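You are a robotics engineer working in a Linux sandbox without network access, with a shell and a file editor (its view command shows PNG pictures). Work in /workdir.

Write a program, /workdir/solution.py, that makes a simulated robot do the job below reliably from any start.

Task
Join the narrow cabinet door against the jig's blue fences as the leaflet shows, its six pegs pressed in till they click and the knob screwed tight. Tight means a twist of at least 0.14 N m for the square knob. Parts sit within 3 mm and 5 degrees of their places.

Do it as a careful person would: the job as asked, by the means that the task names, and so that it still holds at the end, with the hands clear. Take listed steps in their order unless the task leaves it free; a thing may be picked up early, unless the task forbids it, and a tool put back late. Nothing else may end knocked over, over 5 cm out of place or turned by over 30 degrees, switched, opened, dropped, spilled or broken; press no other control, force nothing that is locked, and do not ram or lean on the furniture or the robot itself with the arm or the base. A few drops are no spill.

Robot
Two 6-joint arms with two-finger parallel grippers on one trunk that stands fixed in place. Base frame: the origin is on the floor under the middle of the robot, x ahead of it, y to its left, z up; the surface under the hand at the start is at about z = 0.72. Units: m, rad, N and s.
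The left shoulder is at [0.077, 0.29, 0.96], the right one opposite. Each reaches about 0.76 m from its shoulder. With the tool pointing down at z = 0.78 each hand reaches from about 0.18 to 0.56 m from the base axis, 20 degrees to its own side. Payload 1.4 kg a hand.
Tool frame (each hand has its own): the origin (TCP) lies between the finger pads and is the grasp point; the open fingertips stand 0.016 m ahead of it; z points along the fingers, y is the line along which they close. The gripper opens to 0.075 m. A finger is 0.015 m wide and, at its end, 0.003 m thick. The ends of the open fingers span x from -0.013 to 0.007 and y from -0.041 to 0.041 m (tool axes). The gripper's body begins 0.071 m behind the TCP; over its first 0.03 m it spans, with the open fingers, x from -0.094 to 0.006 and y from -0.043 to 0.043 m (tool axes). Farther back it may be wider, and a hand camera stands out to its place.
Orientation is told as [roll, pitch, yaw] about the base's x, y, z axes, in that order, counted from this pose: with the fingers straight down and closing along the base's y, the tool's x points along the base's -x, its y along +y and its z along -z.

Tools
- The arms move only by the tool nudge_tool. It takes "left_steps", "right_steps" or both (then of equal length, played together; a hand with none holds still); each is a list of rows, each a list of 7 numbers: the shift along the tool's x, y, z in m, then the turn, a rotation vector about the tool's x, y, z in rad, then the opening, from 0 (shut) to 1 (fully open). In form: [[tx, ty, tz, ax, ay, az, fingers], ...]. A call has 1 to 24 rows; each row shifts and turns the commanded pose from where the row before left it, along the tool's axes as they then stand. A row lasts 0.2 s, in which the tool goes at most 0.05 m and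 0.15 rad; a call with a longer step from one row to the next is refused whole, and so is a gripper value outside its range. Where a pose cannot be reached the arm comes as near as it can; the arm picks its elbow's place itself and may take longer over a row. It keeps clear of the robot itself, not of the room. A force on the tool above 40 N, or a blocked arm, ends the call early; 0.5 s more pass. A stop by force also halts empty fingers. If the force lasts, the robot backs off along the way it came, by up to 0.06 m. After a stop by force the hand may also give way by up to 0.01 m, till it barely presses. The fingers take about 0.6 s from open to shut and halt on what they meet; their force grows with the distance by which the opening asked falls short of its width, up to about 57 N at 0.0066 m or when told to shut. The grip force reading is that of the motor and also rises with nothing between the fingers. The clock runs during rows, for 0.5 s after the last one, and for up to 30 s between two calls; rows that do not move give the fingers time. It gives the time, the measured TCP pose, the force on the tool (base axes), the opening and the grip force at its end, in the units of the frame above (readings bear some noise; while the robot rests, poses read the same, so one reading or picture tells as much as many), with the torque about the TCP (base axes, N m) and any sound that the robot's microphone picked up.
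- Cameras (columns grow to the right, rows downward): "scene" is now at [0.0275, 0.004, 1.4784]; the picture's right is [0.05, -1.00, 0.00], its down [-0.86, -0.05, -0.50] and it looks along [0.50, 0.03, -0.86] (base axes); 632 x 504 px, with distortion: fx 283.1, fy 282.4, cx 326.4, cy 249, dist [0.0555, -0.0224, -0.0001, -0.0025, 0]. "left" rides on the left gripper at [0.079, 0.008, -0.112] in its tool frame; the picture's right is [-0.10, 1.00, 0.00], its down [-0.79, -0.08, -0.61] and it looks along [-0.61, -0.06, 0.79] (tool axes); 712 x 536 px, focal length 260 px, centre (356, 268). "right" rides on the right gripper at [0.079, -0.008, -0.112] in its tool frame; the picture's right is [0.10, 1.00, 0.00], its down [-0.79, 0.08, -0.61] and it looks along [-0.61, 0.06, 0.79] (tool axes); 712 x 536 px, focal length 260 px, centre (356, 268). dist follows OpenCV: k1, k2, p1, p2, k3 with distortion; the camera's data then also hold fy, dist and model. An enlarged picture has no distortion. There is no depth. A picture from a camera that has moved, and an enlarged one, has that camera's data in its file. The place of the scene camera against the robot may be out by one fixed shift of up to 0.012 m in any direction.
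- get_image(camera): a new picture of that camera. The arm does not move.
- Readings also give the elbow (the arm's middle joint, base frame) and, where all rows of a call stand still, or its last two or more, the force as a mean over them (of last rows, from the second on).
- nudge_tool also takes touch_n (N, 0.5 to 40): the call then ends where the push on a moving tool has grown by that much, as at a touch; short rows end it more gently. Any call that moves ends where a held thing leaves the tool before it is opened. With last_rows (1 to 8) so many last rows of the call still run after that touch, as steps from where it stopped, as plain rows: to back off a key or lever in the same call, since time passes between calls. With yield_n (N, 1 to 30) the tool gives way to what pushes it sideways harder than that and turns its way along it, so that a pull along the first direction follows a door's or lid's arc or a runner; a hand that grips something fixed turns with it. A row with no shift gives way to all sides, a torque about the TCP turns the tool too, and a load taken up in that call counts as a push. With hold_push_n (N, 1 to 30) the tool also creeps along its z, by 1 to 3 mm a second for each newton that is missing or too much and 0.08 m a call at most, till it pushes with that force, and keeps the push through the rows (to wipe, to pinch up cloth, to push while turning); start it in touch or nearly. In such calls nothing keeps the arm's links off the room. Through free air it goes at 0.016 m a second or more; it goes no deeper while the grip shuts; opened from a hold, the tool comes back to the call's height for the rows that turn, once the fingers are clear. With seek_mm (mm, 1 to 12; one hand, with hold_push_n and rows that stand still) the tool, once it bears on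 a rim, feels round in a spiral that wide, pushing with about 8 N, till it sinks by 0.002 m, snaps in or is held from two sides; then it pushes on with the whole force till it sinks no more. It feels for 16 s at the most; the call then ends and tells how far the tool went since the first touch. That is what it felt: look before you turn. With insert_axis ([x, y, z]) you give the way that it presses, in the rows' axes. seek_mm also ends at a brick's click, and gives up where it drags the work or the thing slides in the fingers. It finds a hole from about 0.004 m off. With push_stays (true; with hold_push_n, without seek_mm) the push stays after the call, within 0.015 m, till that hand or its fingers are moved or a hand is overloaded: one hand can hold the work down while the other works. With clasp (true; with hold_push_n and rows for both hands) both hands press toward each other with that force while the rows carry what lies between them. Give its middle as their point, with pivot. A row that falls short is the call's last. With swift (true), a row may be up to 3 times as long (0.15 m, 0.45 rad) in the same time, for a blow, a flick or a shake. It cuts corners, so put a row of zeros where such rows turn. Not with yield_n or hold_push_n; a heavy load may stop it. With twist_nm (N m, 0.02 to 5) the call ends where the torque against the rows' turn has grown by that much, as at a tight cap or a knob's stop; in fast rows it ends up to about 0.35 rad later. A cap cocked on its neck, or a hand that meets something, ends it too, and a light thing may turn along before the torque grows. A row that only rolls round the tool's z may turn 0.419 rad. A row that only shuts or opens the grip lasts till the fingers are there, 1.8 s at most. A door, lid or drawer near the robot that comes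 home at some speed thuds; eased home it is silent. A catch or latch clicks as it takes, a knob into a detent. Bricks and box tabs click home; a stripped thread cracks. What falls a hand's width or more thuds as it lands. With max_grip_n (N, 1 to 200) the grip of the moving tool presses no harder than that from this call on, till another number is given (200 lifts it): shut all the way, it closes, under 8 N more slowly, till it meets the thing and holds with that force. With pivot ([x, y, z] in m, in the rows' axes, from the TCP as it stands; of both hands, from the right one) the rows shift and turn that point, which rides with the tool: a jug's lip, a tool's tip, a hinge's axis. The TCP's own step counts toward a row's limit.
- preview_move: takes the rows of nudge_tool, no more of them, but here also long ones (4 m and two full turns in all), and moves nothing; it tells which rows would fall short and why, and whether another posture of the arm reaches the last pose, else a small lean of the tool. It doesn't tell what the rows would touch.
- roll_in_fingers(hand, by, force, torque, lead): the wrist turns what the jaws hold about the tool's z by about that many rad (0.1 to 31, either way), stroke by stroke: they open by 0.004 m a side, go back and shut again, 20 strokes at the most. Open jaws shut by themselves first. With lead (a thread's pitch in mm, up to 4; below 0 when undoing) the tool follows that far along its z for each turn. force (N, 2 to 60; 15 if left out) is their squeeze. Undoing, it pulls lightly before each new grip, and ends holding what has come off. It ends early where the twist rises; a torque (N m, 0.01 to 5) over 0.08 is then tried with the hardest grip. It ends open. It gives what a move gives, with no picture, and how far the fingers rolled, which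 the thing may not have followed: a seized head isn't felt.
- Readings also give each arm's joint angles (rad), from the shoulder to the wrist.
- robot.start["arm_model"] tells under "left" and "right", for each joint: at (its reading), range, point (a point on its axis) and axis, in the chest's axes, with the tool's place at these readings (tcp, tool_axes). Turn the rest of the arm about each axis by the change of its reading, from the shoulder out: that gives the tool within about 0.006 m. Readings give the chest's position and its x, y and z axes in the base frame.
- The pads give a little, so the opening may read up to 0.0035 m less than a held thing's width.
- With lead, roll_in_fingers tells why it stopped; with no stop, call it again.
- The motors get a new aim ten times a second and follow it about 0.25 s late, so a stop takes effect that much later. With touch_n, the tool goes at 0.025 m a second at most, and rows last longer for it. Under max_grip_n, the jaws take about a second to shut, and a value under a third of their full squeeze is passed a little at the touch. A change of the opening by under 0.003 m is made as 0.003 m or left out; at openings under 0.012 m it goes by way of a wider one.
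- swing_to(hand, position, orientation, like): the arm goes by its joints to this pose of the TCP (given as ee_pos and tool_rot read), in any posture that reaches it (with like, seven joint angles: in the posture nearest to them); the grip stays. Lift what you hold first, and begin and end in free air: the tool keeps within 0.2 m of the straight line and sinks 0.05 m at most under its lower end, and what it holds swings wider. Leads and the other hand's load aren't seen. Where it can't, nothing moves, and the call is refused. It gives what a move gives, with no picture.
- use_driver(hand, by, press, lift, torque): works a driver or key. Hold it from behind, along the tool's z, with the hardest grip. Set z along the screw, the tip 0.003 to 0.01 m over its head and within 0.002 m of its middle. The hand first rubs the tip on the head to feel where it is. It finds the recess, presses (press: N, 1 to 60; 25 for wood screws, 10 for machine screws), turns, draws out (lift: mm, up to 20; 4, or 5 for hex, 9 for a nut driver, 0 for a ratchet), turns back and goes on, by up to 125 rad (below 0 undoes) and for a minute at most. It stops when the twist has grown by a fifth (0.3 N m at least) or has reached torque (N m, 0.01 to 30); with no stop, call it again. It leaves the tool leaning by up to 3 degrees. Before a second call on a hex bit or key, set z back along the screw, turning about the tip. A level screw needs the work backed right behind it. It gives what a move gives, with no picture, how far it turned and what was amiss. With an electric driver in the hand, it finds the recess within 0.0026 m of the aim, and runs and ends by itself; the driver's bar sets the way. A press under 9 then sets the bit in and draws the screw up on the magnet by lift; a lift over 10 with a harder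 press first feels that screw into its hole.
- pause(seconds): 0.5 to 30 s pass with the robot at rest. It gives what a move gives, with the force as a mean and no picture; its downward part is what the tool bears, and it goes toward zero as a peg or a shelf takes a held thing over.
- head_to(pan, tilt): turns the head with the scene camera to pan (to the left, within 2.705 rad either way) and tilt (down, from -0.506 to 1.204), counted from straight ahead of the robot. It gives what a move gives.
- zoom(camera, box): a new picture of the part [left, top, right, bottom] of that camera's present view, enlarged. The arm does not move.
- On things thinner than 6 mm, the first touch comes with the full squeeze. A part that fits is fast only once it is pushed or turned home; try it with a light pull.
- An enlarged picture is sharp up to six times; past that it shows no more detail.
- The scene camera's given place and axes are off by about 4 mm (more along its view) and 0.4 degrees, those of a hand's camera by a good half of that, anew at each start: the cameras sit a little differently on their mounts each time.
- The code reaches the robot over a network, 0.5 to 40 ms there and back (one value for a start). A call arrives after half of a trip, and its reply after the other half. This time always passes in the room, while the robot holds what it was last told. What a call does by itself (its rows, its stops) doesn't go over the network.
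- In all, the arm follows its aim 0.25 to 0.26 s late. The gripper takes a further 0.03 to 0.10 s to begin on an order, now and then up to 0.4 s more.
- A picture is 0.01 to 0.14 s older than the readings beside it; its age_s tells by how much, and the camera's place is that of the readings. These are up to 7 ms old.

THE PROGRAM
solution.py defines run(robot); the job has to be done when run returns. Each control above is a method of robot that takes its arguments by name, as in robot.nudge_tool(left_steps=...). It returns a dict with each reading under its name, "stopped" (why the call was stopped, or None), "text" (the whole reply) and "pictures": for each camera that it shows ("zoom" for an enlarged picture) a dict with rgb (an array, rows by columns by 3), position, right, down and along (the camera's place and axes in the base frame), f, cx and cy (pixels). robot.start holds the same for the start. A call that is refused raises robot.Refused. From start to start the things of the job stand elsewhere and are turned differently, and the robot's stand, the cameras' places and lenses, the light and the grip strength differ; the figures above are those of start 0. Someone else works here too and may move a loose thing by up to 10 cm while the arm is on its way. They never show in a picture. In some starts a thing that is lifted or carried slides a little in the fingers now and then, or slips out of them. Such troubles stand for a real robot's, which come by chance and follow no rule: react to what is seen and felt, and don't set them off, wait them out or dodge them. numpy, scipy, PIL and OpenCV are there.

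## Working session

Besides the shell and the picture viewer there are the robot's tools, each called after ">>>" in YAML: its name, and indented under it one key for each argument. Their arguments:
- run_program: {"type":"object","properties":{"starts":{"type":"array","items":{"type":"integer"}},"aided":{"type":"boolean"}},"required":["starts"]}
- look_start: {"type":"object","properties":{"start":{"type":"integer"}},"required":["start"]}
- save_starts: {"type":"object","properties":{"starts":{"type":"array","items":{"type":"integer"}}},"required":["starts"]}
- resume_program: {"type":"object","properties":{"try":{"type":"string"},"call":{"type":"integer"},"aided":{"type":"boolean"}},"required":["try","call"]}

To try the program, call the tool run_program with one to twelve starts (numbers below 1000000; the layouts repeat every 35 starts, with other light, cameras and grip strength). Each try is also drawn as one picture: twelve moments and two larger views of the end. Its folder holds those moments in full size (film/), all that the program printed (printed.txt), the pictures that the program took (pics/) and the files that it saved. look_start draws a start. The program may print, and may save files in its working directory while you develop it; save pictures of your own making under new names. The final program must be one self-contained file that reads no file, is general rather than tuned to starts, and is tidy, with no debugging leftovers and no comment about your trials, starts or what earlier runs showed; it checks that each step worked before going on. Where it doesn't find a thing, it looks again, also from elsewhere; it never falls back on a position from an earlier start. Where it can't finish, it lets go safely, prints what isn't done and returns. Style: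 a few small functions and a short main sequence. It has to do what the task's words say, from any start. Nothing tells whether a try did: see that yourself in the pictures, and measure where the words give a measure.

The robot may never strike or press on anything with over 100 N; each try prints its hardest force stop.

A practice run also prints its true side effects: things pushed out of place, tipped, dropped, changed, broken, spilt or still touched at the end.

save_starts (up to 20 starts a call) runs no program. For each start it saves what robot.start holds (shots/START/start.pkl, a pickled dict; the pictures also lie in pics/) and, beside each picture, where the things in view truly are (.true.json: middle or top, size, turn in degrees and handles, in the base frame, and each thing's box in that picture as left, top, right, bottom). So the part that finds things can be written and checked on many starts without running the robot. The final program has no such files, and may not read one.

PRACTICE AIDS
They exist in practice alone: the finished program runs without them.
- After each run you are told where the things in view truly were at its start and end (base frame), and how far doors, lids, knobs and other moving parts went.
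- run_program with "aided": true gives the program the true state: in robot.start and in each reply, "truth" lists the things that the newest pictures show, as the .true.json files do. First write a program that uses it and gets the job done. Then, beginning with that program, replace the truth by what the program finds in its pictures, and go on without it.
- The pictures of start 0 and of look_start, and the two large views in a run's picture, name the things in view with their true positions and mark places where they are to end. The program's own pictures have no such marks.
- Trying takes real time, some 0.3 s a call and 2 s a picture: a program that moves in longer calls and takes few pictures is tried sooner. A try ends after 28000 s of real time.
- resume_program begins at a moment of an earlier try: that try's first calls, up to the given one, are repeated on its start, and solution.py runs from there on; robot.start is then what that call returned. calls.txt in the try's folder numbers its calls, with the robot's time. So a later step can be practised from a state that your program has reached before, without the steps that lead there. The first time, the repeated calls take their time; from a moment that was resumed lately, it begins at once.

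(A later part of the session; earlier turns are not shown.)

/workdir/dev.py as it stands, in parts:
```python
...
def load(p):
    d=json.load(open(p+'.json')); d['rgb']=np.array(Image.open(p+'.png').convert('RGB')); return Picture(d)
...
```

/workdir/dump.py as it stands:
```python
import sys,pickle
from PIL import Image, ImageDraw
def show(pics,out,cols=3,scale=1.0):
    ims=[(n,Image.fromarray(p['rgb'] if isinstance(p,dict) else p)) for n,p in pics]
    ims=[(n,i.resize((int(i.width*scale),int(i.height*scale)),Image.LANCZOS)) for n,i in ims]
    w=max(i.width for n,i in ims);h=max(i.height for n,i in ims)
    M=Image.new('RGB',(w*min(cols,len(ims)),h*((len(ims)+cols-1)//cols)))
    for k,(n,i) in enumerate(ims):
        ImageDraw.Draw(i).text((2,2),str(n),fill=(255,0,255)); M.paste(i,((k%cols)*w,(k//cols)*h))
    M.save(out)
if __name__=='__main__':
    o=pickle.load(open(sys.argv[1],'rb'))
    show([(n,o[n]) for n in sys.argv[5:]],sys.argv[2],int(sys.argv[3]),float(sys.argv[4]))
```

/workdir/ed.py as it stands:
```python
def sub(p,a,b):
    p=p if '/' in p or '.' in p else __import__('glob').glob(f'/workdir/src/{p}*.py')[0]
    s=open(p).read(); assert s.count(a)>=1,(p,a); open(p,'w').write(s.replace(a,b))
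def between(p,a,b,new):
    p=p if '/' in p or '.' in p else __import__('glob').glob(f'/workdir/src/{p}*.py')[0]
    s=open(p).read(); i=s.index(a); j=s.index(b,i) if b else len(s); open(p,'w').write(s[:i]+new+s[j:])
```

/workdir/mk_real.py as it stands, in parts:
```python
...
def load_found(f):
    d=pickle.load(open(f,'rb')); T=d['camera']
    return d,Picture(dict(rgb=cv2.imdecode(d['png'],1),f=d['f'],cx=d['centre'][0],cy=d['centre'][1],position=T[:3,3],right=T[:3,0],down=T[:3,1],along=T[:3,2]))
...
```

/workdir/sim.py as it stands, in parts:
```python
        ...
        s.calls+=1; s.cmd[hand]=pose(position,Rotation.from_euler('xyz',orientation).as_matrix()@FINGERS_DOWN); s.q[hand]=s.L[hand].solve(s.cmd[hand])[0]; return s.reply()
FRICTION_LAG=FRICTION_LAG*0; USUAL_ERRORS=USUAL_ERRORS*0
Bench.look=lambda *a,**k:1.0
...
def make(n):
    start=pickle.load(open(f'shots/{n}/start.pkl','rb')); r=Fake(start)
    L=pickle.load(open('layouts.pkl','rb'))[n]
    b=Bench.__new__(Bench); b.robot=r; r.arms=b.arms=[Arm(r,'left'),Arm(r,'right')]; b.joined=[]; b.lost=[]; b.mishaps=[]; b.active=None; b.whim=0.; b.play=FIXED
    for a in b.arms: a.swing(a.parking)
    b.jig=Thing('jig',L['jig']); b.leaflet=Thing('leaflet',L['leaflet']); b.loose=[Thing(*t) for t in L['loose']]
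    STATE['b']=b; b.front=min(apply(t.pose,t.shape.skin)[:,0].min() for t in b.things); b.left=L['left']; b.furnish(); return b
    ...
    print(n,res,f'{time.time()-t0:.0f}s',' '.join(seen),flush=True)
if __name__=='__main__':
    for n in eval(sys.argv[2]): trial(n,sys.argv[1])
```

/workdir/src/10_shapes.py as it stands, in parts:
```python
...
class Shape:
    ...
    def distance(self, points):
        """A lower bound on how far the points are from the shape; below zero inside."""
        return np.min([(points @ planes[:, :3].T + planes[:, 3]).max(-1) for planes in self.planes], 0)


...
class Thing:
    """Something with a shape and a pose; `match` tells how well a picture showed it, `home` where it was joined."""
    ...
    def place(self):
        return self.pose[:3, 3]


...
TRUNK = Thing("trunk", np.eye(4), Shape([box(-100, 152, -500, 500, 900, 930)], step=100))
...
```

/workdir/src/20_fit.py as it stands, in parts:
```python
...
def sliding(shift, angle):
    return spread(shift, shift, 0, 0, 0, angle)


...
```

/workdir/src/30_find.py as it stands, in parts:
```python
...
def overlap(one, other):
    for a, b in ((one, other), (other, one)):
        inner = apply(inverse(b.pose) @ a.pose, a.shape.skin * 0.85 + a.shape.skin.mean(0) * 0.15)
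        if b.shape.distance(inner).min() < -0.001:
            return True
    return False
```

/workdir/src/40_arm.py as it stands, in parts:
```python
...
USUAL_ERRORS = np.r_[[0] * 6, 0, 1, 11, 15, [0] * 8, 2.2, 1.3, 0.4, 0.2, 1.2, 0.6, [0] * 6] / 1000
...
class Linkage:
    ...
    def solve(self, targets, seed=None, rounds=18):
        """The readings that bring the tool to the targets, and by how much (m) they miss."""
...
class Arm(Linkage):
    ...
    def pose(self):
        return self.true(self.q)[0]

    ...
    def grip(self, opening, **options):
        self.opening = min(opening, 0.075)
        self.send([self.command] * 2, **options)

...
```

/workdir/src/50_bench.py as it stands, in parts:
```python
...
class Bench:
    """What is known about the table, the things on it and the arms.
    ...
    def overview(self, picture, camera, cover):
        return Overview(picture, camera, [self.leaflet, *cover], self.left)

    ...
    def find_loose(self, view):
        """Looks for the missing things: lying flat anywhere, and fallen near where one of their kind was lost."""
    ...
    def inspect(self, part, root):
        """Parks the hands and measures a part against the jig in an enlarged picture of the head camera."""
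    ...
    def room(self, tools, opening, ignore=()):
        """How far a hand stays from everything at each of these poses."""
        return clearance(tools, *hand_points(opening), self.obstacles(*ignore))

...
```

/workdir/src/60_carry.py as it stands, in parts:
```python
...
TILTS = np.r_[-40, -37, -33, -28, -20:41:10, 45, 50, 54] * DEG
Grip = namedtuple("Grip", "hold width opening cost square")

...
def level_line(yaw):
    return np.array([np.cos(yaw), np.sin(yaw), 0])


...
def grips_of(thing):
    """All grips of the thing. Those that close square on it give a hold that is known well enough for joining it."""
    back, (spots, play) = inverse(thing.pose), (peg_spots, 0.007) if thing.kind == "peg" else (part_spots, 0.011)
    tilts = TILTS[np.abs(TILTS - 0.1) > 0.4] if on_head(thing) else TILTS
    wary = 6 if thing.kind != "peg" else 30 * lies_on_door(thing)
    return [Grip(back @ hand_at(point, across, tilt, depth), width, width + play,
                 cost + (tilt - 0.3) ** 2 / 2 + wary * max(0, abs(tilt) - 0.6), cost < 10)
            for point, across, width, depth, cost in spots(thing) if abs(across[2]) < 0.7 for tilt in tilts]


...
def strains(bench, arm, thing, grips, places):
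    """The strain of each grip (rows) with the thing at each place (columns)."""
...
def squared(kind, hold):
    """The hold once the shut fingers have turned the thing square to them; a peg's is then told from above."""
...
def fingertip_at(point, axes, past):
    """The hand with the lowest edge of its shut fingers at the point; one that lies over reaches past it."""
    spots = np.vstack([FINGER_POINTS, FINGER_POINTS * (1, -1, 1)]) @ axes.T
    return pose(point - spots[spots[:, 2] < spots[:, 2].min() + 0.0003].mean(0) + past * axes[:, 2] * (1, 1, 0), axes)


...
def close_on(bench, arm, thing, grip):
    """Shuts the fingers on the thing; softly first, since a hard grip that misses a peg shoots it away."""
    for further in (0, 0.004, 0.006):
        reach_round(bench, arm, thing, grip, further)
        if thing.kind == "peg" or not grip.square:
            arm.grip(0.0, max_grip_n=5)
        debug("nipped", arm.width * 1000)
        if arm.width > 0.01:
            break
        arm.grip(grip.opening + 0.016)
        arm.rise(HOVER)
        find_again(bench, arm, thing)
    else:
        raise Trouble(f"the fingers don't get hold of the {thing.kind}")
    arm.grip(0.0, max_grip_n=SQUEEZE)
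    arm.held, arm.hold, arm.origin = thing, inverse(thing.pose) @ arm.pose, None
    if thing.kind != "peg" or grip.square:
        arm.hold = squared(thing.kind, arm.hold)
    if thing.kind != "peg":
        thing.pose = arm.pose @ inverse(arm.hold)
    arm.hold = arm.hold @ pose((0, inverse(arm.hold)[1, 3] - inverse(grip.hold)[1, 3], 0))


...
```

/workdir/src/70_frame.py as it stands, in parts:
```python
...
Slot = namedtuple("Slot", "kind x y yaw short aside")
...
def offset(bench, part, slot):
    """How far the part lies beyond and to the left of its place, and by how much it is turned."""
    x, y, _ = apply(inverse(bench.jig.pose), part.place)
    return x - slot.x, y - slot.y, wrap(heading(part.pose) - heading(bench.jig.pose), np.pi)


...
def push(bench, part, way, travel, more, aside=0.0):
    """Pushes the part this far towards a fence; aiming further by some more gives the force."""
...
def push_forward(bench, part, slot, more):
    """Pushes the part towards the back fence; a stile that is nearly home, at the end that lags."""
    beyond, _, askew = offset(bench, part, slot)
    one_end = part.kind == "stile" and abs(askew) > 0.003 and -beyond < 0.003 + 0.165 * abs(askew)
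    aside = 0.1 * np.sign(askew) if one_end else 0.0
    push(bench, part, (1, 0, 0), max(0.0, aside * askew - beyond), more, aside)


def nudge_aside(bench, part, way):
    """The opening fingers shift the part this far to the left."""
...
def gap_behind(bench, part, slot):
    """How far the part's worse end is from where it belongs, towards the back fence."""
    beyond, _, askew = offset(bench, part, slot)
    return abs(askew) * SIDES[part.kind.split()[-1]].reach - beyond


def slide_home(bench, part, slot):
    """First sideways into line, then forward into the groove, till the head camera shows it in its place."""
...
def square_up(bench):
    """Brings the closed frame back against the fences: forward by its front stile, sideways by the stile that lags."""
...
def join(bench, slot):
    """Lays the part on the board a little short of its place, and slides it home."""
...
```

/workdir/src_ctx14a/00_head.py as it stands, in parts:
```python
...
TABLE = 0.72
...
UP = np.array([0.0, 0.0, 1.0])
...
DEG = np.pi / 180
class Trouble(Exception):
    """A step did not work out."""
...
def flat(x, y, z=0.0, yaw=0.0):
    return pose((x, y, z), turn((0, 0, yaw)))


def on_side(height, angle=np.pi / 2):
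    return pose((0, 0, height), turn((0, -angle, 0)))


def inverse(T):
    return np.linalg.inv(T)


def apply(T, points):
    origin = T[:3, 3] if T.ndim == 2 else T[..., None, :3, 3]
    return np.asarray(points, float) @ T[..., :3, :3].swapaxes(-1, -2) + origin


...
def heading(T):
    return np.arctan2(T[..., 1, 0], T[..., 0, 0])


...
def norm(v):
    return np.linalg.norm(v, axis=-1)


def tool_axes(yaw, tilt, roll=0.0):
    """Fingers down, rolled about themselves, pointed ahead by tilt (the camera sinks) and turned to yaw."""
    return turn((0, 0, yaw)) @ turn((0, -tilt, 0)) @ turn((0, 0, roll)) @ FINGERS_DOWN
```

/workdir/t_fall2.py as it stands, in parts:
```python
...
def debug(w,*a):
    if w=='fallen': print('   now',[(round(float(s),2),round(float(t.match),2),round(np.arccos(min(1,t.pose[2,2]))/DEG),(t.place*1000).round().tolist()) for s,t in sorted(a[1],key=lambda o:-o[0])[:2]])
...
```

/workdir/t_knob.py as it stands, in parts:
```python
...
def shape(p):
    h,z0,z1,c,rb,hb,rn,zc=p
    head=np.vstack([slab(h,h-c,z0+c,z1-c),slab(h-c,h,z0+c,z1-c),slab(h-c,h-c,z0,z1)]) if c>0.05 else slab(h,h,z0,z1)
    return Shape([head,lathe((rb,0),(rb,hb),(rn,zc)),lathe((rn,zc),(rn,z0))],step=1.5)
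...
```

```bash
cd /workdir && for f in runs/04[1-9]*/log.txt runs/05*/log.txt; do grep -v "press\|look\|dragging\|>" $f | grep -A1 "drawn.*peg" | grep -v "^--" | sed -E 's/ +/ /g; s/\[ /[/g' | paste - - | sed "s|^|$(echo $f | cut -d/ -f2) |" | cut -c1-190; done
```

```text
044_start13 [47] drawn right peg False [-24.25 14. 0. ] 38 [1.07 -0.24 2.51] [3.9 0.7 -1. ]	[50] o13 peg 0.84 [15.9 -8.6 0. -0. 0. -167.4]
044_start13 [66] drawn right peg True [-12.12 7. 0. ] 30 [-11.76 1.73 0.29] [1. 0.9 2.3]	[69] o17 peg 0.87 [0.9 0.5 0. -0. -0. 3.4]
044_start13 [79] drawn right peg True [-14. 0. 0.] 30 [-10.96 -0.13 1.19] [2.1 1. 4. ]	[82] o21 peg 0.85 [2.5 0.1 0. 0. 0. 0.6]
044_start13 [99] drawn right peg True [-14. 0. 0.] 30 [-13.99 0.66 1.9 ] [-1.5 -0.1 1.9]	[102] o25 peg 0.86 [-5.8 1.7 0. 0. 0. -0.2]
044_start16 [42] drawn right peg False [-14. -24.25 0. ] 0 [1. -0.02 1.45] [1.1 0.4 -1.3]	[45] o13 peg 0.94 [2.7 2.7 2. 0. -0. -0.8]
044_start6 [40] drawn right peg True [-7. -12.12 0. ] 0 [-6.94 -3.83 0.64] [2.5 0.4 3.9]	[43] o13 peg 0.83 [0.5 1.9 0. -0. 0. -1.6]
044_start6 [54] drawn right peg True [-12.12 -7. 0. ] 0 [-9.17 -5.32 0.36] [3.8 1.2 3.2]	[57] o17 peg 0.85 [1.8 1. 0. 0. -0. 0.7]
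044_start6 [68] drawn right peg True [-12.12 -7. 0. ] 0 [-8.78 -3.88 0.77] [3.6 1.7 5.4]	[71] o21 peg 0.83 [0.8 1.5 0. 0. 0. -0.6]
044_start6 [84] drawn right peg True [-12.12 -7. 0. ] 0 [-8.32 -3.97 0.26] [2.1 1.3 5.7]	[87] o25 peg 0.85 [1.7 1.4 0. 0. 0. 0. ]
045_start10 [50] drawn right peg True [-7. -12.12 0. ] 52 [-1.61 -1.61 2.23] [-2.4 -0.1 0.4]	[52] o13 peg 0.80 [2.2 -2.6 0. 0. 0. 15.5]
045_start15 [46] drawn right peg True [-12.12 -7. 0. ] 38 [-2.56 -1.9 11.15] [-2.7 -1.5 4.4]	[48] o13 peg 0.86 [2.5 -16.9 0. 0. 0. 0.8]
045_start15 [66] drawn right peg True [-7. 12.12 0. ] 30 [3.17 -0.49 10.63] [0.8 -0.6 -0.3]	[68] o17 peg 0.83 [5.8 -8.9 0. 0. 0. 11.6]
045_start18 [68] drawn right peg True [-14. 0. 0.] 52 [-3.75 -1.85 2.41] [-2.8 -0.3 0.4]	[70] o13 peg 0.87 [-3.3 1.7 0. 0. 0. -1. ]
045_start18 [85] drawn right peg True [-14. 0. 0.] 52 [-2.72 1.12 8.48] [-3.6 -0.9 4.7]	[87] o17 peg 0.87 [9.6 11.5 0. 0. 0. 3.4]
045_start18 [131] drawn right peg True [-12.12 -7. 0. ] 52 [-1.41 2.98 10.75] [-2. -1.2 2. ]	[133] o21 peg 0.96 [-11.1 11.8 -2. 60.3 -74.4 -59.5]
045_start18 [153] drawn right peg False [-24.25 -14. 0. ] 52 [1.97 0.64 4.12] [3.7 0.8 -2.3]	[155] o25 peg 0.81 [11. -2.7 2. 0. -0. 30.8]
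045_start18 [173] drawn right peg True [-14. 0. 0.] 52 [-3.36 0.76 6.79] [-0.4 0. 1.1]	[175] o29 peg 0.90 [-19.7 9.8 0. 0. 0. 8.5]
045_start18 [224] drawn right peg True [-7. -12.12 0. ] 38 [-0.28 -1.5 2.76] [-2. -1.1 1.1]	[226] o37 peg 0.83 [5.1 5.8 0. 0. 0. -0.3]
045_start18 [256] drawn right peg True [-12.12 -7. 0. ] 38 [-4.97 -1.36 9.93] [2.6 0.4 2.3]	[258] o41 peg 0.89 [-10.2 6.2 0. 0. -0. -15.9]
045_start18 [273] drawn right peg True [-7. -12.12 0. ] 45 [-3.47 -1.41 0.87] [1.9 0.4 1.9]	[275] o45 peg 0.83 [4.7 5.7 0. 0. 0. 1.8]
045_start18 [313] drawn right peg True [-7. -12.12 0. ] 45 [-0.5 0.11 9.74] [-2.6 -0.7 1.5]	[315] o49 peg 0.83 [-18. 7.1 0. 0. -0. 3.3]
045_start18 [330] drawn right peg True [-7. -12.12 0. ] 30 [-3.09 -2.38 -0.24] [-0.5 0.5 3.2]	[332] o53 peg 0.89 [2.3 6.4 0. -0. 0. 5.5]
045_start18 [349] drawn right peg True [-7. -12.12 0. ] 38 [-2.22 -0.63 1.07] [0.7 0.8 -0.3]	[351] o57 peg 0.81 [2.6 5. 0. -0. -0. -174. ]
045_start34 [51] drawn right peg True [-7. -12.12 0. ] 52 [-1.9 -0.62 1.14] [0. -0.7 1. ]	[53] o13 peg 0.88 [2.1 -11.6 0. 0. 0. 12.2]
045_start34 [77] drawn right peg True [-0. -14. 0.] 52 [-1.85 -2.94 3.34] [-1.6 -0.5 2.7]	[79] o17 peg 0.86 [-1.6 -5.5 0. 0. -0. -0.2]
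045_start6 [46] drawn right peg True [-7. -12.12 0. ] 0 [0.79 2.35 6.46] [0.2 0.3 0.4]	[48] o13 peg 0.84 [8.2 7.3 0. -0. 0. -2.4]
045_start6 [62] drawn right peg True [-7. -12.12 0. ] 0 [-4.15 -2.43 -0.35] [1.1 0. 2.4]	[64] o17 peg 0.91 [1.2 1.4 0. 0. 0. 0. ]
046_start105 [972] drawn right peg True [-12.12 7. 0. ] 30 [-2.49 -0.19 6.4 ] [0.1 0.4 0.3]	[974] o161 peg 0.87 [-3.4 -6.5 0. -0. -0. -12.1]
046_start105 [987] drawn right peg True [-7. 12.12 0. ] 30 [-7.07 0.14 0.59] [2.8 0.7 2.5]	[989] o165 peg 0.90 [2.5 -0.1 0. 0. -0. 3.8]
046_start105 [1234] drawn right peg False [24.25 14. 0. ] 30 [-1.42 -0.68 -0.56] [-4.8 -0.2 0.6]	[1236] o198 peg 0.66 [-11.2 -6.2 2. 0. 0. 161. ]
046_start105 [1253] drawn right peg False [14. 24.25 0. ] 30 [-0.49 0.51 -1.06] [-4. -0.6 2.1]	[1255] o206 peg 0.91 [-9.8 -10.2 0. 46.8 -80.9 -46.6]
046_start105 [1267] drawn right peg False [24.25 14. 0. ] 30 [-0.81 0.28 -0.42] [-3.3 -1. 0.7]	[1269] o210 peg 0.68 [-11.6 -6.3 2. -0. -0. -178.9]
046_start105 [1287] drawn right peg False [24.25 14. 0. ] 30 [-0.7 -0.21 -0.84] [-3.3 -1.1 0.7]	[1289] o216 peg 0.67 [-11.3 -6.8 2. 0. 0. 179.8]
046_start105 [1306] drawn right peg False [28. -0. 0.] 30 [-0.45 -0.45 -1.94] [-3.6 -1.6 -0.5]	[1308] o222 peg 0.72 [-13.8 0.8 2. -0. -0. -163.7]
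046_start105 [1339] drawn right peg False [24.25 14. 0. ] 30 [-1.25 0.7 -1.14] [-4.5 -0.7 -0.2]	[1341] o231 peg 0.71 [-15.6 -7.4 2. 0. 0. -11.9]
046_start105 [1361] drawn right peg False [24.25 14. 0. ] 30 [-1.61 0.3 -1.34] [-4.3 -0.2 1.1]	[1363] o239 peg 0.69 [-12.2 -7.5 2. 0. 0. 161.7]
046_start111 [1669] drawn right peg True [-7. -12.12 0. ] 0 [-4.82 -2.84 -0.21] [-1. -0.7 0.2]	[1671] o219 peg 0.86 [0.6 1.4 0. -0. 0. 0.3]
047_start118 [1156] drawn right peg 4 [-7. 12.12 0. ] 45 [1.06 -0.23 8.76] [-1.1 -0.4 0.4]	[1158] o168 peg 0.75 [4.9 -7.8 0. 0. 0. -0.6]
047_start118 [1187] drawn right peg 4 [-12.12 7. 0. ] 30 [-0.43 0.3 10.41] [0.1 -0.6 -0.2]	[1189] o172 peg 0.88 [-17.1 -7.6 0. 0. -0. -138.1]
047_start123 [1433] drawn right peg 4 [-12.12 -7. 0. ] 60 [-4. -1.16 6.03] [0. 0.1 0.4]	[1435] o189 peg 0.41 [57.3 107.6 0. 0. 0. 46.6]
047_start123 [1460] drawn right peg 4 [-7. -12.12 0. ] 52 [-0.42 -6.15 9.38] [-3.9 -1.6 4.8]	[1462] o195 peg 0.48 [-60. -15.2 0. 0. 0. 150.7]
047_start123 [1485] drawn right peg 4 [-14. 0. 0.] 60 [-0.13 1.49 7.88] [-0.4 0.4 2.2]	[1487] o201 peg 0.30 [62.7 113.2 0. -0. 0. 84.5]
047_start123 [1537] drawn right peg 4 [-7. -12.12 0. ] 52 [-3.63 -2.45 -5.35] [-3.2 -0.5 2.1]	[1539] o208 peg 0.82 [-0.5 3.7 0. 0. 0. -0.3]
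047_start123 [1576] drawn right peg 4 [-12.12 -7. 0. ] 52 [-3.83 -1.98 -5.07] [-0.3 -0.6 1.9]	[1578] o212 peg 0.81 [3.7 2.1 0. -0. 0. -0.3]
047_start123 [1610] drawn right peg 4 [-14. 0. 0.] 52 [-2.67 -0.69 -11.11] [-0.1 1. 2.3]	[1612] o216 peg 0.58 [12.7 11.7 0. -0. -0. -176.4]
047_start126 [1402] drawn right peg 4 [12.12 7. 0. ] 23 [-1. 1.43 3.54] [-1.1 -0.7 -0.2]	[1404] o178 peg 0.79 [-6.8 -2.5 0. 0. 0. 11.5]
047_start126 [1423] drawn right peg 4 [14. -0. 0.] 23 [-2.25 -0.67 0.06] [0.8 0.9 -0.1]	[1425] o182 peg 0.79 [-8. -0.3 0. 0. 0. -13.2]
047_start126 [1443] drawn right peg 4 [12.12 7. 0. ] 23 [-0.88 0.03 2.59] [-1.6 -1.2 -0.1]	[1445] o186 peg 0.80 [-7. -3.4 0. 0. 0. -0.9]
047_start126 [1461] drawn right peg 4 [12.12 7. 0. ] 23 [-0.7 1.23 2.93] [-2.4 -0.7 -0.7]	[1463] o190 peg 0.77 [-9.9 -3.1 0. 0. 0. 11.7]
047_start126 [1478] drawn right peg 4 [14. -0. 0.] 23 [-0.39 -0.77 2.39] [1.6 0.8 0.4]	[1480] o194 peg 0.79 [-5.5 0.1 0. 0. 0. -1.8]
047_start126 [1500] drawn right peg 4 [12.12 -7. 0. ] 23 [-6.54 -4.96 -2.08] [3.3 0.6 1.6]	[1502] o198 peg 0.87 [0.5 1.5 0. 0. 0. 0.2]
047_start128 [1608] drawn right peg 4 [-12.12 -7. 0. ] 60 [3.73 0.32 3.32] [-0.4 -0.8 1.5]	[1610] o211 peg 0.74 [1.1 2.8 0. -0. 0. 9.5]
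047_start128 [1628] drawn right peg 4 [-12.12 -7. 0. ] 60 [-3.6 -3.05 -1.05] [-1.3 0. 1.3]	[1630] o215 peg 0.73 [-2.3 1.5 0. -0. -0. 26.5]
047_start128 [1647] drawn right peg 4 [-12.12 -7. 0. ] 60 [-3.06 -2.87 -1.78] [-0.7 0.1 0.1]	[1649] o219 peg 0.70 [5.1 1.5 0. 0. -0. 12. ]
047_start128 [1669] drawn right peg 4 [-12.12 -7. 0. ] 60 [-3.07 -2.32 -0.69] [-0.3 -0.8 -0.6]	[1671] o223 peg 0.70 [3.7 1.3 0. 0. 0. -0.5]
047_start128 [1693] drawn right peg 4 [-7. -12.12 0. ] 60 [-2.41 -1.99 -1.34] [0.5 0.7 0.1]	[1695] o227 peg 0.70 [1.9 3. 0. 0. 0. -1. ]
047_start128 [1714] drawn right peg 4 [-12.12 -7. 0. ] 60 [-3.15 -1.15 -5.4 ] [-0.2 -0.2 0.7]	[1716] o231 peg 0.68 [0.5 1.6 0. 0. 0. 13. ]
047_start128 [1735] drawn right peg 4 [-14. 0. 0.] 60 [-4.46 -1.8 -5.18] [-0.6 -1. 2.9]	[1737] o235 peg 0.75 [5.2 1.9 0. 0. 0. 12.9]
047_start128 [1755] drawn right peg 4 [-12.12 -7. 0. ] 60 [-1.7 -1.21 -0.81] [-0.2 -0.5 -0.5]	[1757] o239 peg 0.71 [1.3 2.4 0. 0. 0. 12.2]
047_start128 [1775] drawn right peg 4 [-12.12 -7. 0. ] 60 [-3.16 -2.94 -4.11] [-0.2 -0.2 2.3]	[1777] o243 peg 0.71 [3.6 0.8 0. 0. 0. 2. ]
047_start128 [1803] drawn right peg 4 [-7. -12.12 0. ] 60 [-1.7 -4.07 0.95] [-1.4 -0.4 2.1]	[1805] o247 peg 0.69 [2.1 1.9 0. -0. 0. 1.1]
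047_start128 [1836] drawn right peg 4 [-12.12 -7. 0. ] 60 [8.39 4.45 -8.06] [0.6 0.5 0.9]	[1838] o253 peg 0.80 [37.4 -0.3 0. 0. -0. 0.4]
048_start131 [1138] drawn right peg 4 [-7. -12.12 0. ] 0 [-4.04 -1.31 -0.43] [0.9 -0.9 2.1]	[1140] o152 peg 0.86 [1.4 2.5 0. -0. 0. 0.2]
048_start137 [1179] drawn right peg 4 [7. -12.12 0. ] 0 [4.53 -2.31 -0.59] [0. -0.4 0.9]	[1181] o162 peg 0.85 [-0.3 3. 0. 0. 0. -1.7]
048_start138 [1117] drawn right peg 4 [-14. 0. 0.] 52 [-2.49 0.04 1.12] [-1. -1. 2.4]	[1119] o148 peg 0.85 [-4.7 8.3 0. -0. -0. -0.7]
048_start138 [1317] drawn right peg 4 [-14. 0. 0.] 52 [-2.99 0.36 -5.31] [-0.6 -0.5 3.5]	[1319] o172 peg 0.75 [0.7 1.2 0. 0. 0. 177.2]
048_start138 [1363] drawn right peg 4 [-14. 0. 0.] 52 [-2.94 0.11 -5.29] [-2. 0.1 3.7]	[1365] o178 peg 0.72 [0.2 -0.1 0. -0. -0. -174.7]
048_start139 [1404] drawn right peg 4 [-7. -12.12 0. ] 52 [-1.91 -1.95 1.13] [-0.9 0.4 3. ]	[1406] o169 peg 0.83 [0.8 -2. 0. 0. 0. 12.3]
048_start139 [1427] drawn right peg 4 [-7. -12.12 0. ] 52 [-1.91 -5.41 5.68] [-0.8 0. 1.7]	[1429] o173 peg 0.87 [1.4 -3.7 0. -0. 0. -1.8]
048_start139 [1445] drawn right peg 4 [-0. -14. 0.] 52 [0.59 -2.49 7.34] [-1.2 0.6 4. ]	[1447] o177 peg 0.73 [1.5 -30.9 0. 0. 0. 176.8]
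048_start158 [1326] drawn right peg 4 [-12.12 -7. 0. ] 60 [4.88 0.75 7.61] [0.4 0.5 0.1]	[1328] o175 peg 0.70 [-34.8 33.6 0. -0. -0. 177.2]
050_start143 [1238] drawn right peg 4 [7. 12.12 0. ] 0 [1.17 3.89 -0.91] [0.1 -0.8 1.1]	[1240] o173 peg 0.90 [-2.8 -0.9 0. 0. -0. -4.1]
050_start146 [1390] drawn right peg 4 [-7. -12.12 0. ] 0 [-6.21 -3.02 0.32] [-1.5 -0.3 -0.3]	[1392] o183 peg 0.85 [-0.1 1.6 0. 0. 0. -0.7]
050_start153 [1274] drawn right peg 4 [-12.12 7. 0. ] 30 [-5.64 -0.58 1.02] [0.9 -0.2 -0.1]	[1276] o166 peg 0.89 [-4.1 2.6 0. 0. 0. 0.4]
050_start155 [1094] drawn right peg 4 [-12.12 -7. 0. ] 38 [-4.26 -3.16 9.54] [-2.7 -1. 2.4]	[1096] o154 peg 0.68 [-2.9 -14.2 0. -0. -0. 112.8]
050_start155 [1121] drawn right peg 4 [14. -0. 0.] 38 [-0.26 1.21 11.37] [-0.4 -1. 0.5]	[1123] o158 peg 0.84 [-8.7 -0.7 0. 0. 0. 0.8]
050_start166 [1546] drawn right peg 4 [-7. -12.12 0. ] 0 [2.89 -1.19 0.12] [0.8 0.3 1.2]	[1548] o251 peg 0.86 [8.3 6.7 0. -0. 0. -21.9]
050_start173 [1480] drawn right peg 4 [-14. 0. 0.] 52 [-2.76 0.87 -8.05] [-0.3 0. 1.2]	[1482] o170 peg 0.82 [1.4 -0.8 0. -0. -0. 0.4]
050_start174 [1218] drawn right peg 4 [-7. -12.12 0. ] 52 [-2.84 -3.04 1.55] [-0.5 0.9 -0.6]	[1220] o160 peg 0.76 [-2. -14.8 0. 0. 0. -2.6]
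050_start174 [1274] drawn right peg 4 [-12.12 -7. 0. ] 52 [-3.54 0.1 -4.2 ] [1.2 0.5 2.3]	[1276] o168 peg 0.82 [2.5 1.4 0. -0. 0. 7.8]
051_start178 [1279] drawn right peg 4 [-12.12 7. 0. ] 0 [-0.12 0.31 9.05] [0.1 -0.6 -0.2]	[1281] o169 peg 0.84 [-12.6 1.6 0. 0. 0. -5.9]
051_start181 [523] drawn right peg 4 [-7. -12.12 0. ] 0 [1.59 0.15 2.74] [-1.1 0.2 -0.4]	[525] o98 peg 0.91 [8.2 1. 0. 0. 0. 9.4]
051_start185 [1131] drawn right peg 4 [-0. -14. 0.] 52 [-2.39 -3.84 2.57] [-0.9 1. 1.2]	[1133] o158 peg 0.89 [-0.4 -1.9 0. 0. 0. -0.8]
051_start188 [1271] drawn right peg 4 [-12.12 7. 0. ] 30 [-5.02 -0.53 1.66] [1.5 -0.2 0.4]	[1273] o168 peg 0.76 [-3.6 3.3 0. 0. 0. 5.1]
051_start193 [1540] drawn right peg 4 [-12.12 -7. 0. ] 60 [-4.11 -1.54 2.55] [1. 0.8 0.5]	[1542] o200 peg 0.90 [-3.5 1.1 0. 0. 0. -11.4]
051_start193 [1561] drawn right peg 4 [-12.12 -7. 0. ] 60 [-4.62 -0.51 4.25] [-0.7 -0.1 0.4]	[1563] o204 peg 0.88 [36.7 92.7 0. 0. 0. -99.6]
051_start209 [1314] drawn right peg 4 [-7. -12.12 0. ] 52 [-3.23 -3.25 1.17] [-0.3 -0.3 1.9]	[1316] o164 peg 0.80 [-0.2 -3.3 0. -0. -0. -1.7]
051_start209 [1340] drawn right peg 4 [-7. -12.12 0. ] 52 [-1.87 -7.46 4.82] [0.3 -0.8 0.8]	[1342] o168 peg 0.78 [1.8 -14.7 0. 0. 0. -1.1]
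```

View /workdir/tmp/a.png

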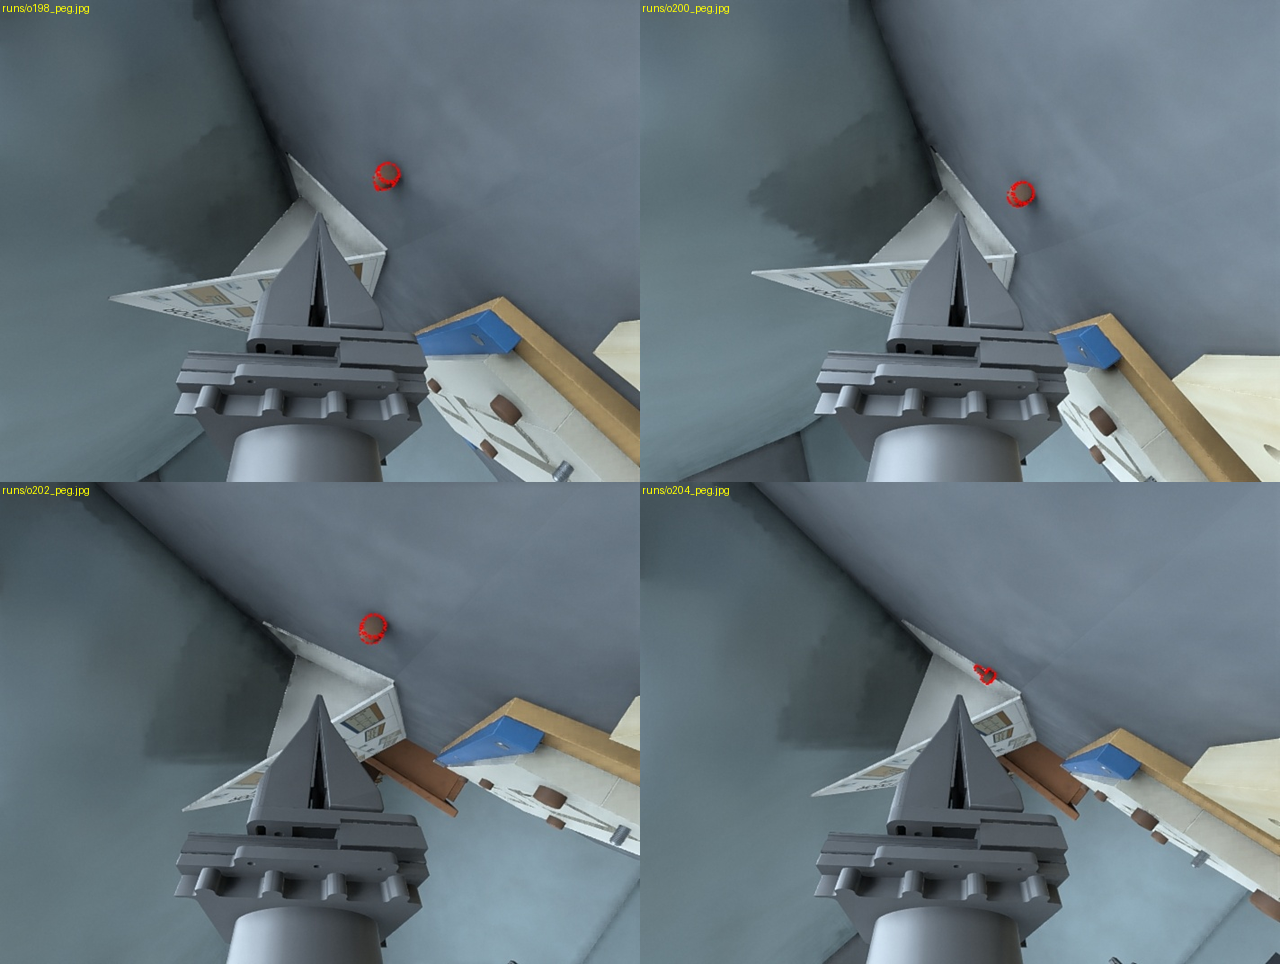

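```bash
cd /workdir && cat > t_far.py <<'EOF'
exec(open('sim.py').read().split("if __name__")[0].replace("FRICTION_LAG=FRICTION_LAG*0; USUAL_ERRORS=USUAL_ERRORS*0",""))
d=pickle.load(open('runs/051_start193/cp_7.pkl','rb'))
b=make(18); arm=b.arms[1]
arm.errors=d['arms'][1]['errors']
print('pivot',arm.pivots[:2], 'limits',arm.limits)
b.loose=[t for t in b.loose if t.kind!='peg']
for yaw in (163,-17,16,196,60,106):
  out=[]
  for r in np.arange(0.66,0.74,0.005):
    p=arm.pivots[0]*(1,1,0)+r*level_line(16*DEG)
    peg=Thing('peg',flat(p[0],p[1],TABLE,yaw*DEG)@on_side(0.007))
    g=grips_of(peg); c=strains(b,arm,peg,g,peg.pose[None])[:,0]+[x.cost for x in g]
    k=c.argmin()
    out.append('%.3f:%s'%(r,'-' if c[k]==np.inf else '%d/%d'%(c[k],round(np.arcsin(-(peg.pose@g[k].hold)[2,0])/DEG))))
  print(yaw,' '.join(out))
# pure reach for the finger's lowest corner
for tilt in (45,50,54,58,62,66):
  for roll in (0,45,90):
    ok=[]
    for r in np.arange(0.68,0.76,0.002):
        p=arm.pivots[0]*(1,1,0)+r*level_line(16*DEG)+(TABLE+0.012)*UP
        T=fingertip_at(p,tool_axes(16*DEG,tilt*DEG,roll*DEG),0)
        q,m=arm.solve(T)
        if m<3e-4: ok.append((round(r,3),round(b.room(T[None],0.0)[0]*1000,1)))
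    print(tilt,roll,ok[-1:] )
EOF
python t_far.py
```

```text
pivot [[ 0.06 -0.3   0.92]
 [ 0.08 -0.29  0.96]] limits [[-2.55 -1.51  0.36 -1.51  0.06 -2.03]
 [ 2.99  2.03  3.02  1.51  3.08  2.03]]
163 0.660:21/45 0.665:23/45 0.670:- 0.675:- 0.680:- 0.685:- 0.690:- 0.695:- 0.700:- 0.705:- 0.710:- 0.715:- 0.720:- 0.725:- 0.730:- 0.735:-
-17 0.660:21/45 0.665:23/45 0.670:- 0.675:- 0.680:- 0.685:- 0.690:- 0.695:- 0.700:- 0.705:- 0.710:- 0.715:- 0.720:- 0.725:- 0.730:- 0.735:-
16 0.660:3/45 0.665:3/45 0.670:6/45 0.675:- 0.680:- 0.685:- 0.690:- 0.695:- 0.700:- 0.705:- 0.710:- 0.715:- 0.720:- 0.725:- 0.730:- 0.735:-
196 0.660:4/45 0.665:- 0.670:- 0.675:- 0.680:- 0.685:- 0.690:- 0.695:- 0.700:- 0.705:- 0.710:- 0.715:- 0.720:- 0.725:- 0.730:- 0.735:-
60 0.660:22/45 0.665:28/45 0.670:- 0.675:- 0.680:- 0.685:- 0.690:- 0.695:- 0.700:- 0.705:- 0.710:- 0.715:- 0.720:- 0.725:- 0.730:- 0.735:-
106 0.660:15/45 0.665:17/45 0.670:- 0.675:- 0.680:- 0.685:- 0.690:- 0.695:- 0.700:- 0.705:- 0.710:- 0.715:- 0.720:- 0.725:- 0.730:- 0.735:-
45 0 []
45 45 []
45 90 [(np.float64(0.696), np.float64(9.5))]
50 0 [(np.float64(0.686), np.float64(4.3))]
50 45 [(np.float64(0.692), np.float64(12.0))]
50 90 [(np.float64(0.71), np.float64(1.5))]
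54 0 [(np.float64(0.698), np.float64(-6.1))]
54 45 [(np.float64(0.704), np.float64(8.0))]
54 90 [(np.float64(0.72), np.float64(-5.0))]
58 0 [(np.float64(0.71), np.float64(-16.4))]
58 45 [(np.float64(0.714), np.float64(-1.7))]
58 90 [(np.float64(0.728), np.float64(-11.6))]
62 0 [(np.float64(0.72), np.float64(-25.1))]
62 45 [(np.float64(0.724), np.float64(-5.1))]
62 90 [(np.float64(0.734), np.float64(-10.8))]
66 0 [(np.float64(0.73), np.float64(-19.3))]
66 45 [(np.float64(0.732), np.float64(-3.3))]
66 90 [(np.float64(0.738), np.float64(-10.1))]
```

```bash
cd /workdir && cp -r src src_ctx15a && grep -n "grip.width\|\.width\b" src/*.py | grep -v "arm.width\|self.width"; cat t_fall2.py; cat mk_real.py; cat > /tmp/e.py <<'EOF'
exec(open('ed.py').read())
between('70','Slot = namedtuple','Face = namedtuple','''Slot = namedtuple("Slot", "kind x y yaw short aside slack")
SLOTS = [Slot("stile", -0.021, -0.165, 0, np.arange(0.016, 0.12, 0.02), 0.007, 0.011),
         Slot("rail", -0.065, -0.02, 0, (0.028, 0.04, 0.055), 0.011, 0.0022),
         Slot("panel", -0.065, -0.0925, 0, (0.019, 0.03, 0.045), 0.005, 0.008),
         Slot("rail", -0.065, -0.165, 0, (0.028, 0.04, 0.055), 0.011, 0.0022),
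         Slot("panel", -0.065, -0.2375, 0, (0.019, 0.03, 0.045), 0.005, 0.005),
         Slot("knob rail", -0.065, -0.31, 0, (0.028, 0.04, 0.055), 0.011, 0.0022),
         Slot("stile", -0.109, -0.165, np.pi, (0.028, 0.04), 0.007, 0.0022)]
''')
between('70','def slide_home(','def square_up(','''def slide_home(bench, part, slot):
    """First sideways into line, then forward into the groove, till the head camera shows it in its place.

    A tenon guides its part from then on; the others are shifted sideways again at the end, or if they jam.
    """
    guided = slot.kind.endswith("rail") or slot.yaw
    for count in range(10):
        bench.inspect(part, sliding(0.004, 0.003 / part.shape.radius))
        beyond, left, _ = offset(bench, part, slot)
        debug("offset", part.kind, beyond * 1000, left * 1000, _ / DEG)
        allowed = min(0.0008 + 0.00025 * count, 0.002)
        is_in = gap_behind(bench, part, slot) < allowed + 0.0004
        if left < -0.018:
            push(bench, part, (0, 1, 0), -left - 0.008, 0)
        elif beyond < -0.01 and not -slot.slack < left < 0.002:
            nudge_aside(bench, part, -left + 0.0005)
        elif left < -allowed and not guided and (is_in or count % 3 == 2):
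            nudge_aside(bench, part, -left + 0.0015)
        elif not is_in:
            push_forward(bench, part, slot, min(0.0035 + 0.0015 * count, 0.009))
        else:
            return
    raise Trouble(f"the {part.kind} does not go home")


''')
between('30','def overlap(',None,'''def overlap(one, other):
    """Whether two things take up the same room; tongues and tenons may reach into a stile."""
    for a, b in ((one, other), (other, one)):
        inner = a.shape.skin * 0.85 + a.shape.skin.mean(0) * 0.15
        inner = inner[np.abs(inner[:, 0]) < (0.02 if b.kind == "stile" else np.inf)]
        if b.shape.distance(apply(inverse(b.pose) @ a.pose, inner)).min(initial=0) < -0.001:
            return True
    return False
''')
EOF
python /tmp/e.py
```

```text
"""re-run find_fallen on recorded surveys"""
from mk_real import *
import re
def debug(w,*a):
    if w=='fallen': print('   now',[(round(float(s),2),round(float(t.match),2),round(np.arccos(min(1,t.pose[2,2]))/DEG),(t.place*1000).round().tolist()) for s,t in sorted(a[1],key=lambda o:-o[0])[:2]])
import dev; dev.debug=debug
for f in sys.argv[1:]:
    d,pic=load_found(f); kind=[k for k,T in d['lost'] if k!='peg'][-1]
    lost=[T[:3,3] for k,T in d['lost'] if k==kind][-2:]
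    loose=[Thing(*t) for t in d['loose']]; same=[t for t in loose if t.kind==kind]
    old=min(same,key=lambda t:norm(t.place-lost[-1])) if same else None
    known=[Thing('jig',d['jig'])]+[Thing(*t) for t in d['joined']]+[t for t in loose if t is not old and t.kind!='peg']
    print(f[5:],kind,old and ((old.place*1000).round(),round(np.arccos(min(1,old.pose[2,2]))/DEG)))
    ov=Overview(pic,d['camera'],[TRUNK,Thing('leaflet',d['leaflet'])]); t0=time.time()
    ov.find_fallen(kind,lost,[],known)
"""layouts from head mosaics"""
from dev import *
L={}; ims=[]
def load_found(f):
    d=pickle.load(open(f,'rb')); T=d['camera']
    return d,Picture(dict(rgb=cv2.imdecode(d['png'],1),f=d['f'],cx=d['centre'][0],cy=d['centre'][1],position=T[:3,3],right=T[:3,0],down=T[:3,1],along=T[:3,2]))
if __name__=='__main__':
  for st in range(35):
    b=Bench.__new__(Bench); b.arms=[]; b.joined=[]; b.lost=[]; b.loose=[]
    if st<12:
        o=pickle.load(open(f'runs/004_start{st}/out.pkl','rb'))
        pic=mosaic([r['pictures']['zoom'] for r in o[1:]]); ov=Overview(pic,pic.told,[TRUNK]); b.jig=ov.find_jig(); b.leaflet=ov.find_leaflet(b.jig); cam=ov.camera
    else:
        d,pic=load_found(glob.glob(f'runs/04[23]_start{st}/found001.pkl')[0]); cam=d['camera']
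        b.jig,b.leaflet=Thing('jig',d['jig']),Thing('leaflet',d['leaflet'])
    ov=Overview(pic,cam,[TRUNK]); left=b.left=ov.table_edge(apply(b.jig.pose,(-.05,.05,0)),(0,1,0))[1]
    b.find_loose(b.overview(pic,cam,[TRUNK]))
    print(b.missing() or '',end='')
    if st==11: b.loose.append(Thing('stile',flat(.19,.03,TABLE,np.pi)))
    L[st]=dict(jig=b.jig.pose,leaflet=b.leaflet.pose,loose=[(t.kind,t.pose) for t in b.loose],left=left,png=cv2.imencode('.jpg',pic.rgb,[1,95])[1],f=pic.f,centre=pic.centre,camera=cam)
    print(st,b.missing() or '','%.3f'%(left-b.jig.place[1]),end=' ; ')
  pickle.dump(L,open('layouts.pkl','wb'))
```

```bash
cd /workdir && cat > /tmp/e.py <<'EOF'
exec(open('ed.py').read())
sub('60','Grip = namedtuple("Grip", "hold width opening cost square")','Grip = namedtuple("Grip", "hold opening cost square")')
sub('60','tilt, depth), width, width + play,','tilt, depth), width + play,')
sub('60','''    if thing.kind != "peg" or grip.square:
        arm.hold = squared(thing.kind, arm.hold)
''','''    jammed = arm.width > np.ptp(thing.shape.solids[0], axis=0).max() + 0.001
    if (thing.kind != "peg" or grip.square) and not jammed:
        arm.hold = squared(thing.kind, arm.hold)
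''')
EOF
python /tmp/e.py; grep -n "Grip(" src/*.py; cat > t_groove.py <<'EOF'
"""re-run find_loose for the last lost part on recorded surveys"""
from mk_real import *
def debug(w,*a):
    if w=='fallen': print('   ',[(round(float(s),2),round(float(t.match),2),round(np.arccos(min(1,t.pose[2,2]))/DEG)) for s,t in sorted(a[1],key=lambda o:-o[0])[:2]])
import dev; dev.debug=debug
for f in sys.argv[1:]:
    d,pic=load_found(f); kind=[k for k,T in d['lost'] if k!='peg'][-1]
    b=Bench.__new__(Bench); b.arms=[]; b.jig,b.leaflet=Thing('jig',d['jig']),Thing('leaflet',d['leaflet']); b.left=1
    b.joined=[Thing(*t) for t in d['joined']]; b.lost=[Thing(*t) for t in d['lost']]
    loose=[Thing(*t) for t in d['loose']]; same=[t for t in loose if t.kind==kind]; last=[t for t in b.lost if t.kind==kind][-1]
    old=min(same,key=lambda t:norm(t.place-last.place)) if same else None
    b.loose=[t for t in loose if t is not old and t.kind!='peg']; n=len(b.loose)
    print(f[5:],kind,old and ((old.place*1000).round(),round(np.arccos(min(1,old.pose[2,2]))/DEG)))
    b.find_loose(b.overview(pic,d['camera'],[TRUNK]))
    print('   ->',[(t.kind,(t.place*1000).round().tolist(),round(np.arccos(min(1,t.pose[2,2]))/DEG),round(heading(t.pose)/DEG,1),round(float(t.match),2)) for t in b.loose[n:] if t.kind!='peg'])
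EOF
ls runs/051_start186/found*.pkl | head -8; python t_groove.py runs/051_start201/found082.pkl $(ls runs/051_start186/found*.pkl | sed -n 3,6p)
```

```text
src/60_carry.py:79:    return [Grip(back @ hand_at(point, across, tilt, depth), width + play,
runs/051_start186/found001.pkl
runs/051_start186/found021.pkl
runs/051_start186/found023.pkl
runs/051_start186/found030.pkl
runs/051_start186/found056.pkl
runs/051_start186/found091.pkl
runs/051_start186/found092.pkl
runs/051_start186/found093.pkl
051_start201/found082.pkl panel (array([551., -62., 740.]), 6)
    [(1.56, 0.68, 0), (1.51, 0.68, 6)]
   -> [('panel', [554.0, -62.0, 732.0], 0, np.float64(-3.9), 0.68)]
051_start186/found023.pkl rail (array([232., 417., 720.]), 0)
    [(1.68, 0.85, 0), (1.68, 0.85, 0)]
   -> [('rail', [232.0, 417.0, 720.0], 0, np.float64(25.7), 0.85)]
051_start186/found030.pkl rail (array([234., 316., 720.]), 0)
    [(1.81, 0.95, 0), (1.81, 0.95, 0)]
   -> [('rail', [234.0, 316.0, 720.0], 0, np.float64(-0.5), 0.95)]
051_start186/found056.pkl rail (array([383.,  59., 732.]), 0)
    [(1.93, 0.93, 0), (1.91, 0.92, 0)]
   -> [('rail', [383.0, 59.0, 732.0], 0, np.float64(-44.1), 0.93)]
051_start186/found091.pkl panel (array([406., -11., 739.]), 2)
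    [(1.66, 0.76, 0), (1.65, 0.74, 1)]
   -> [('panel', [410.0, -11.0, 732.0], 0, np.float64(-3.7), 0.76)]
```

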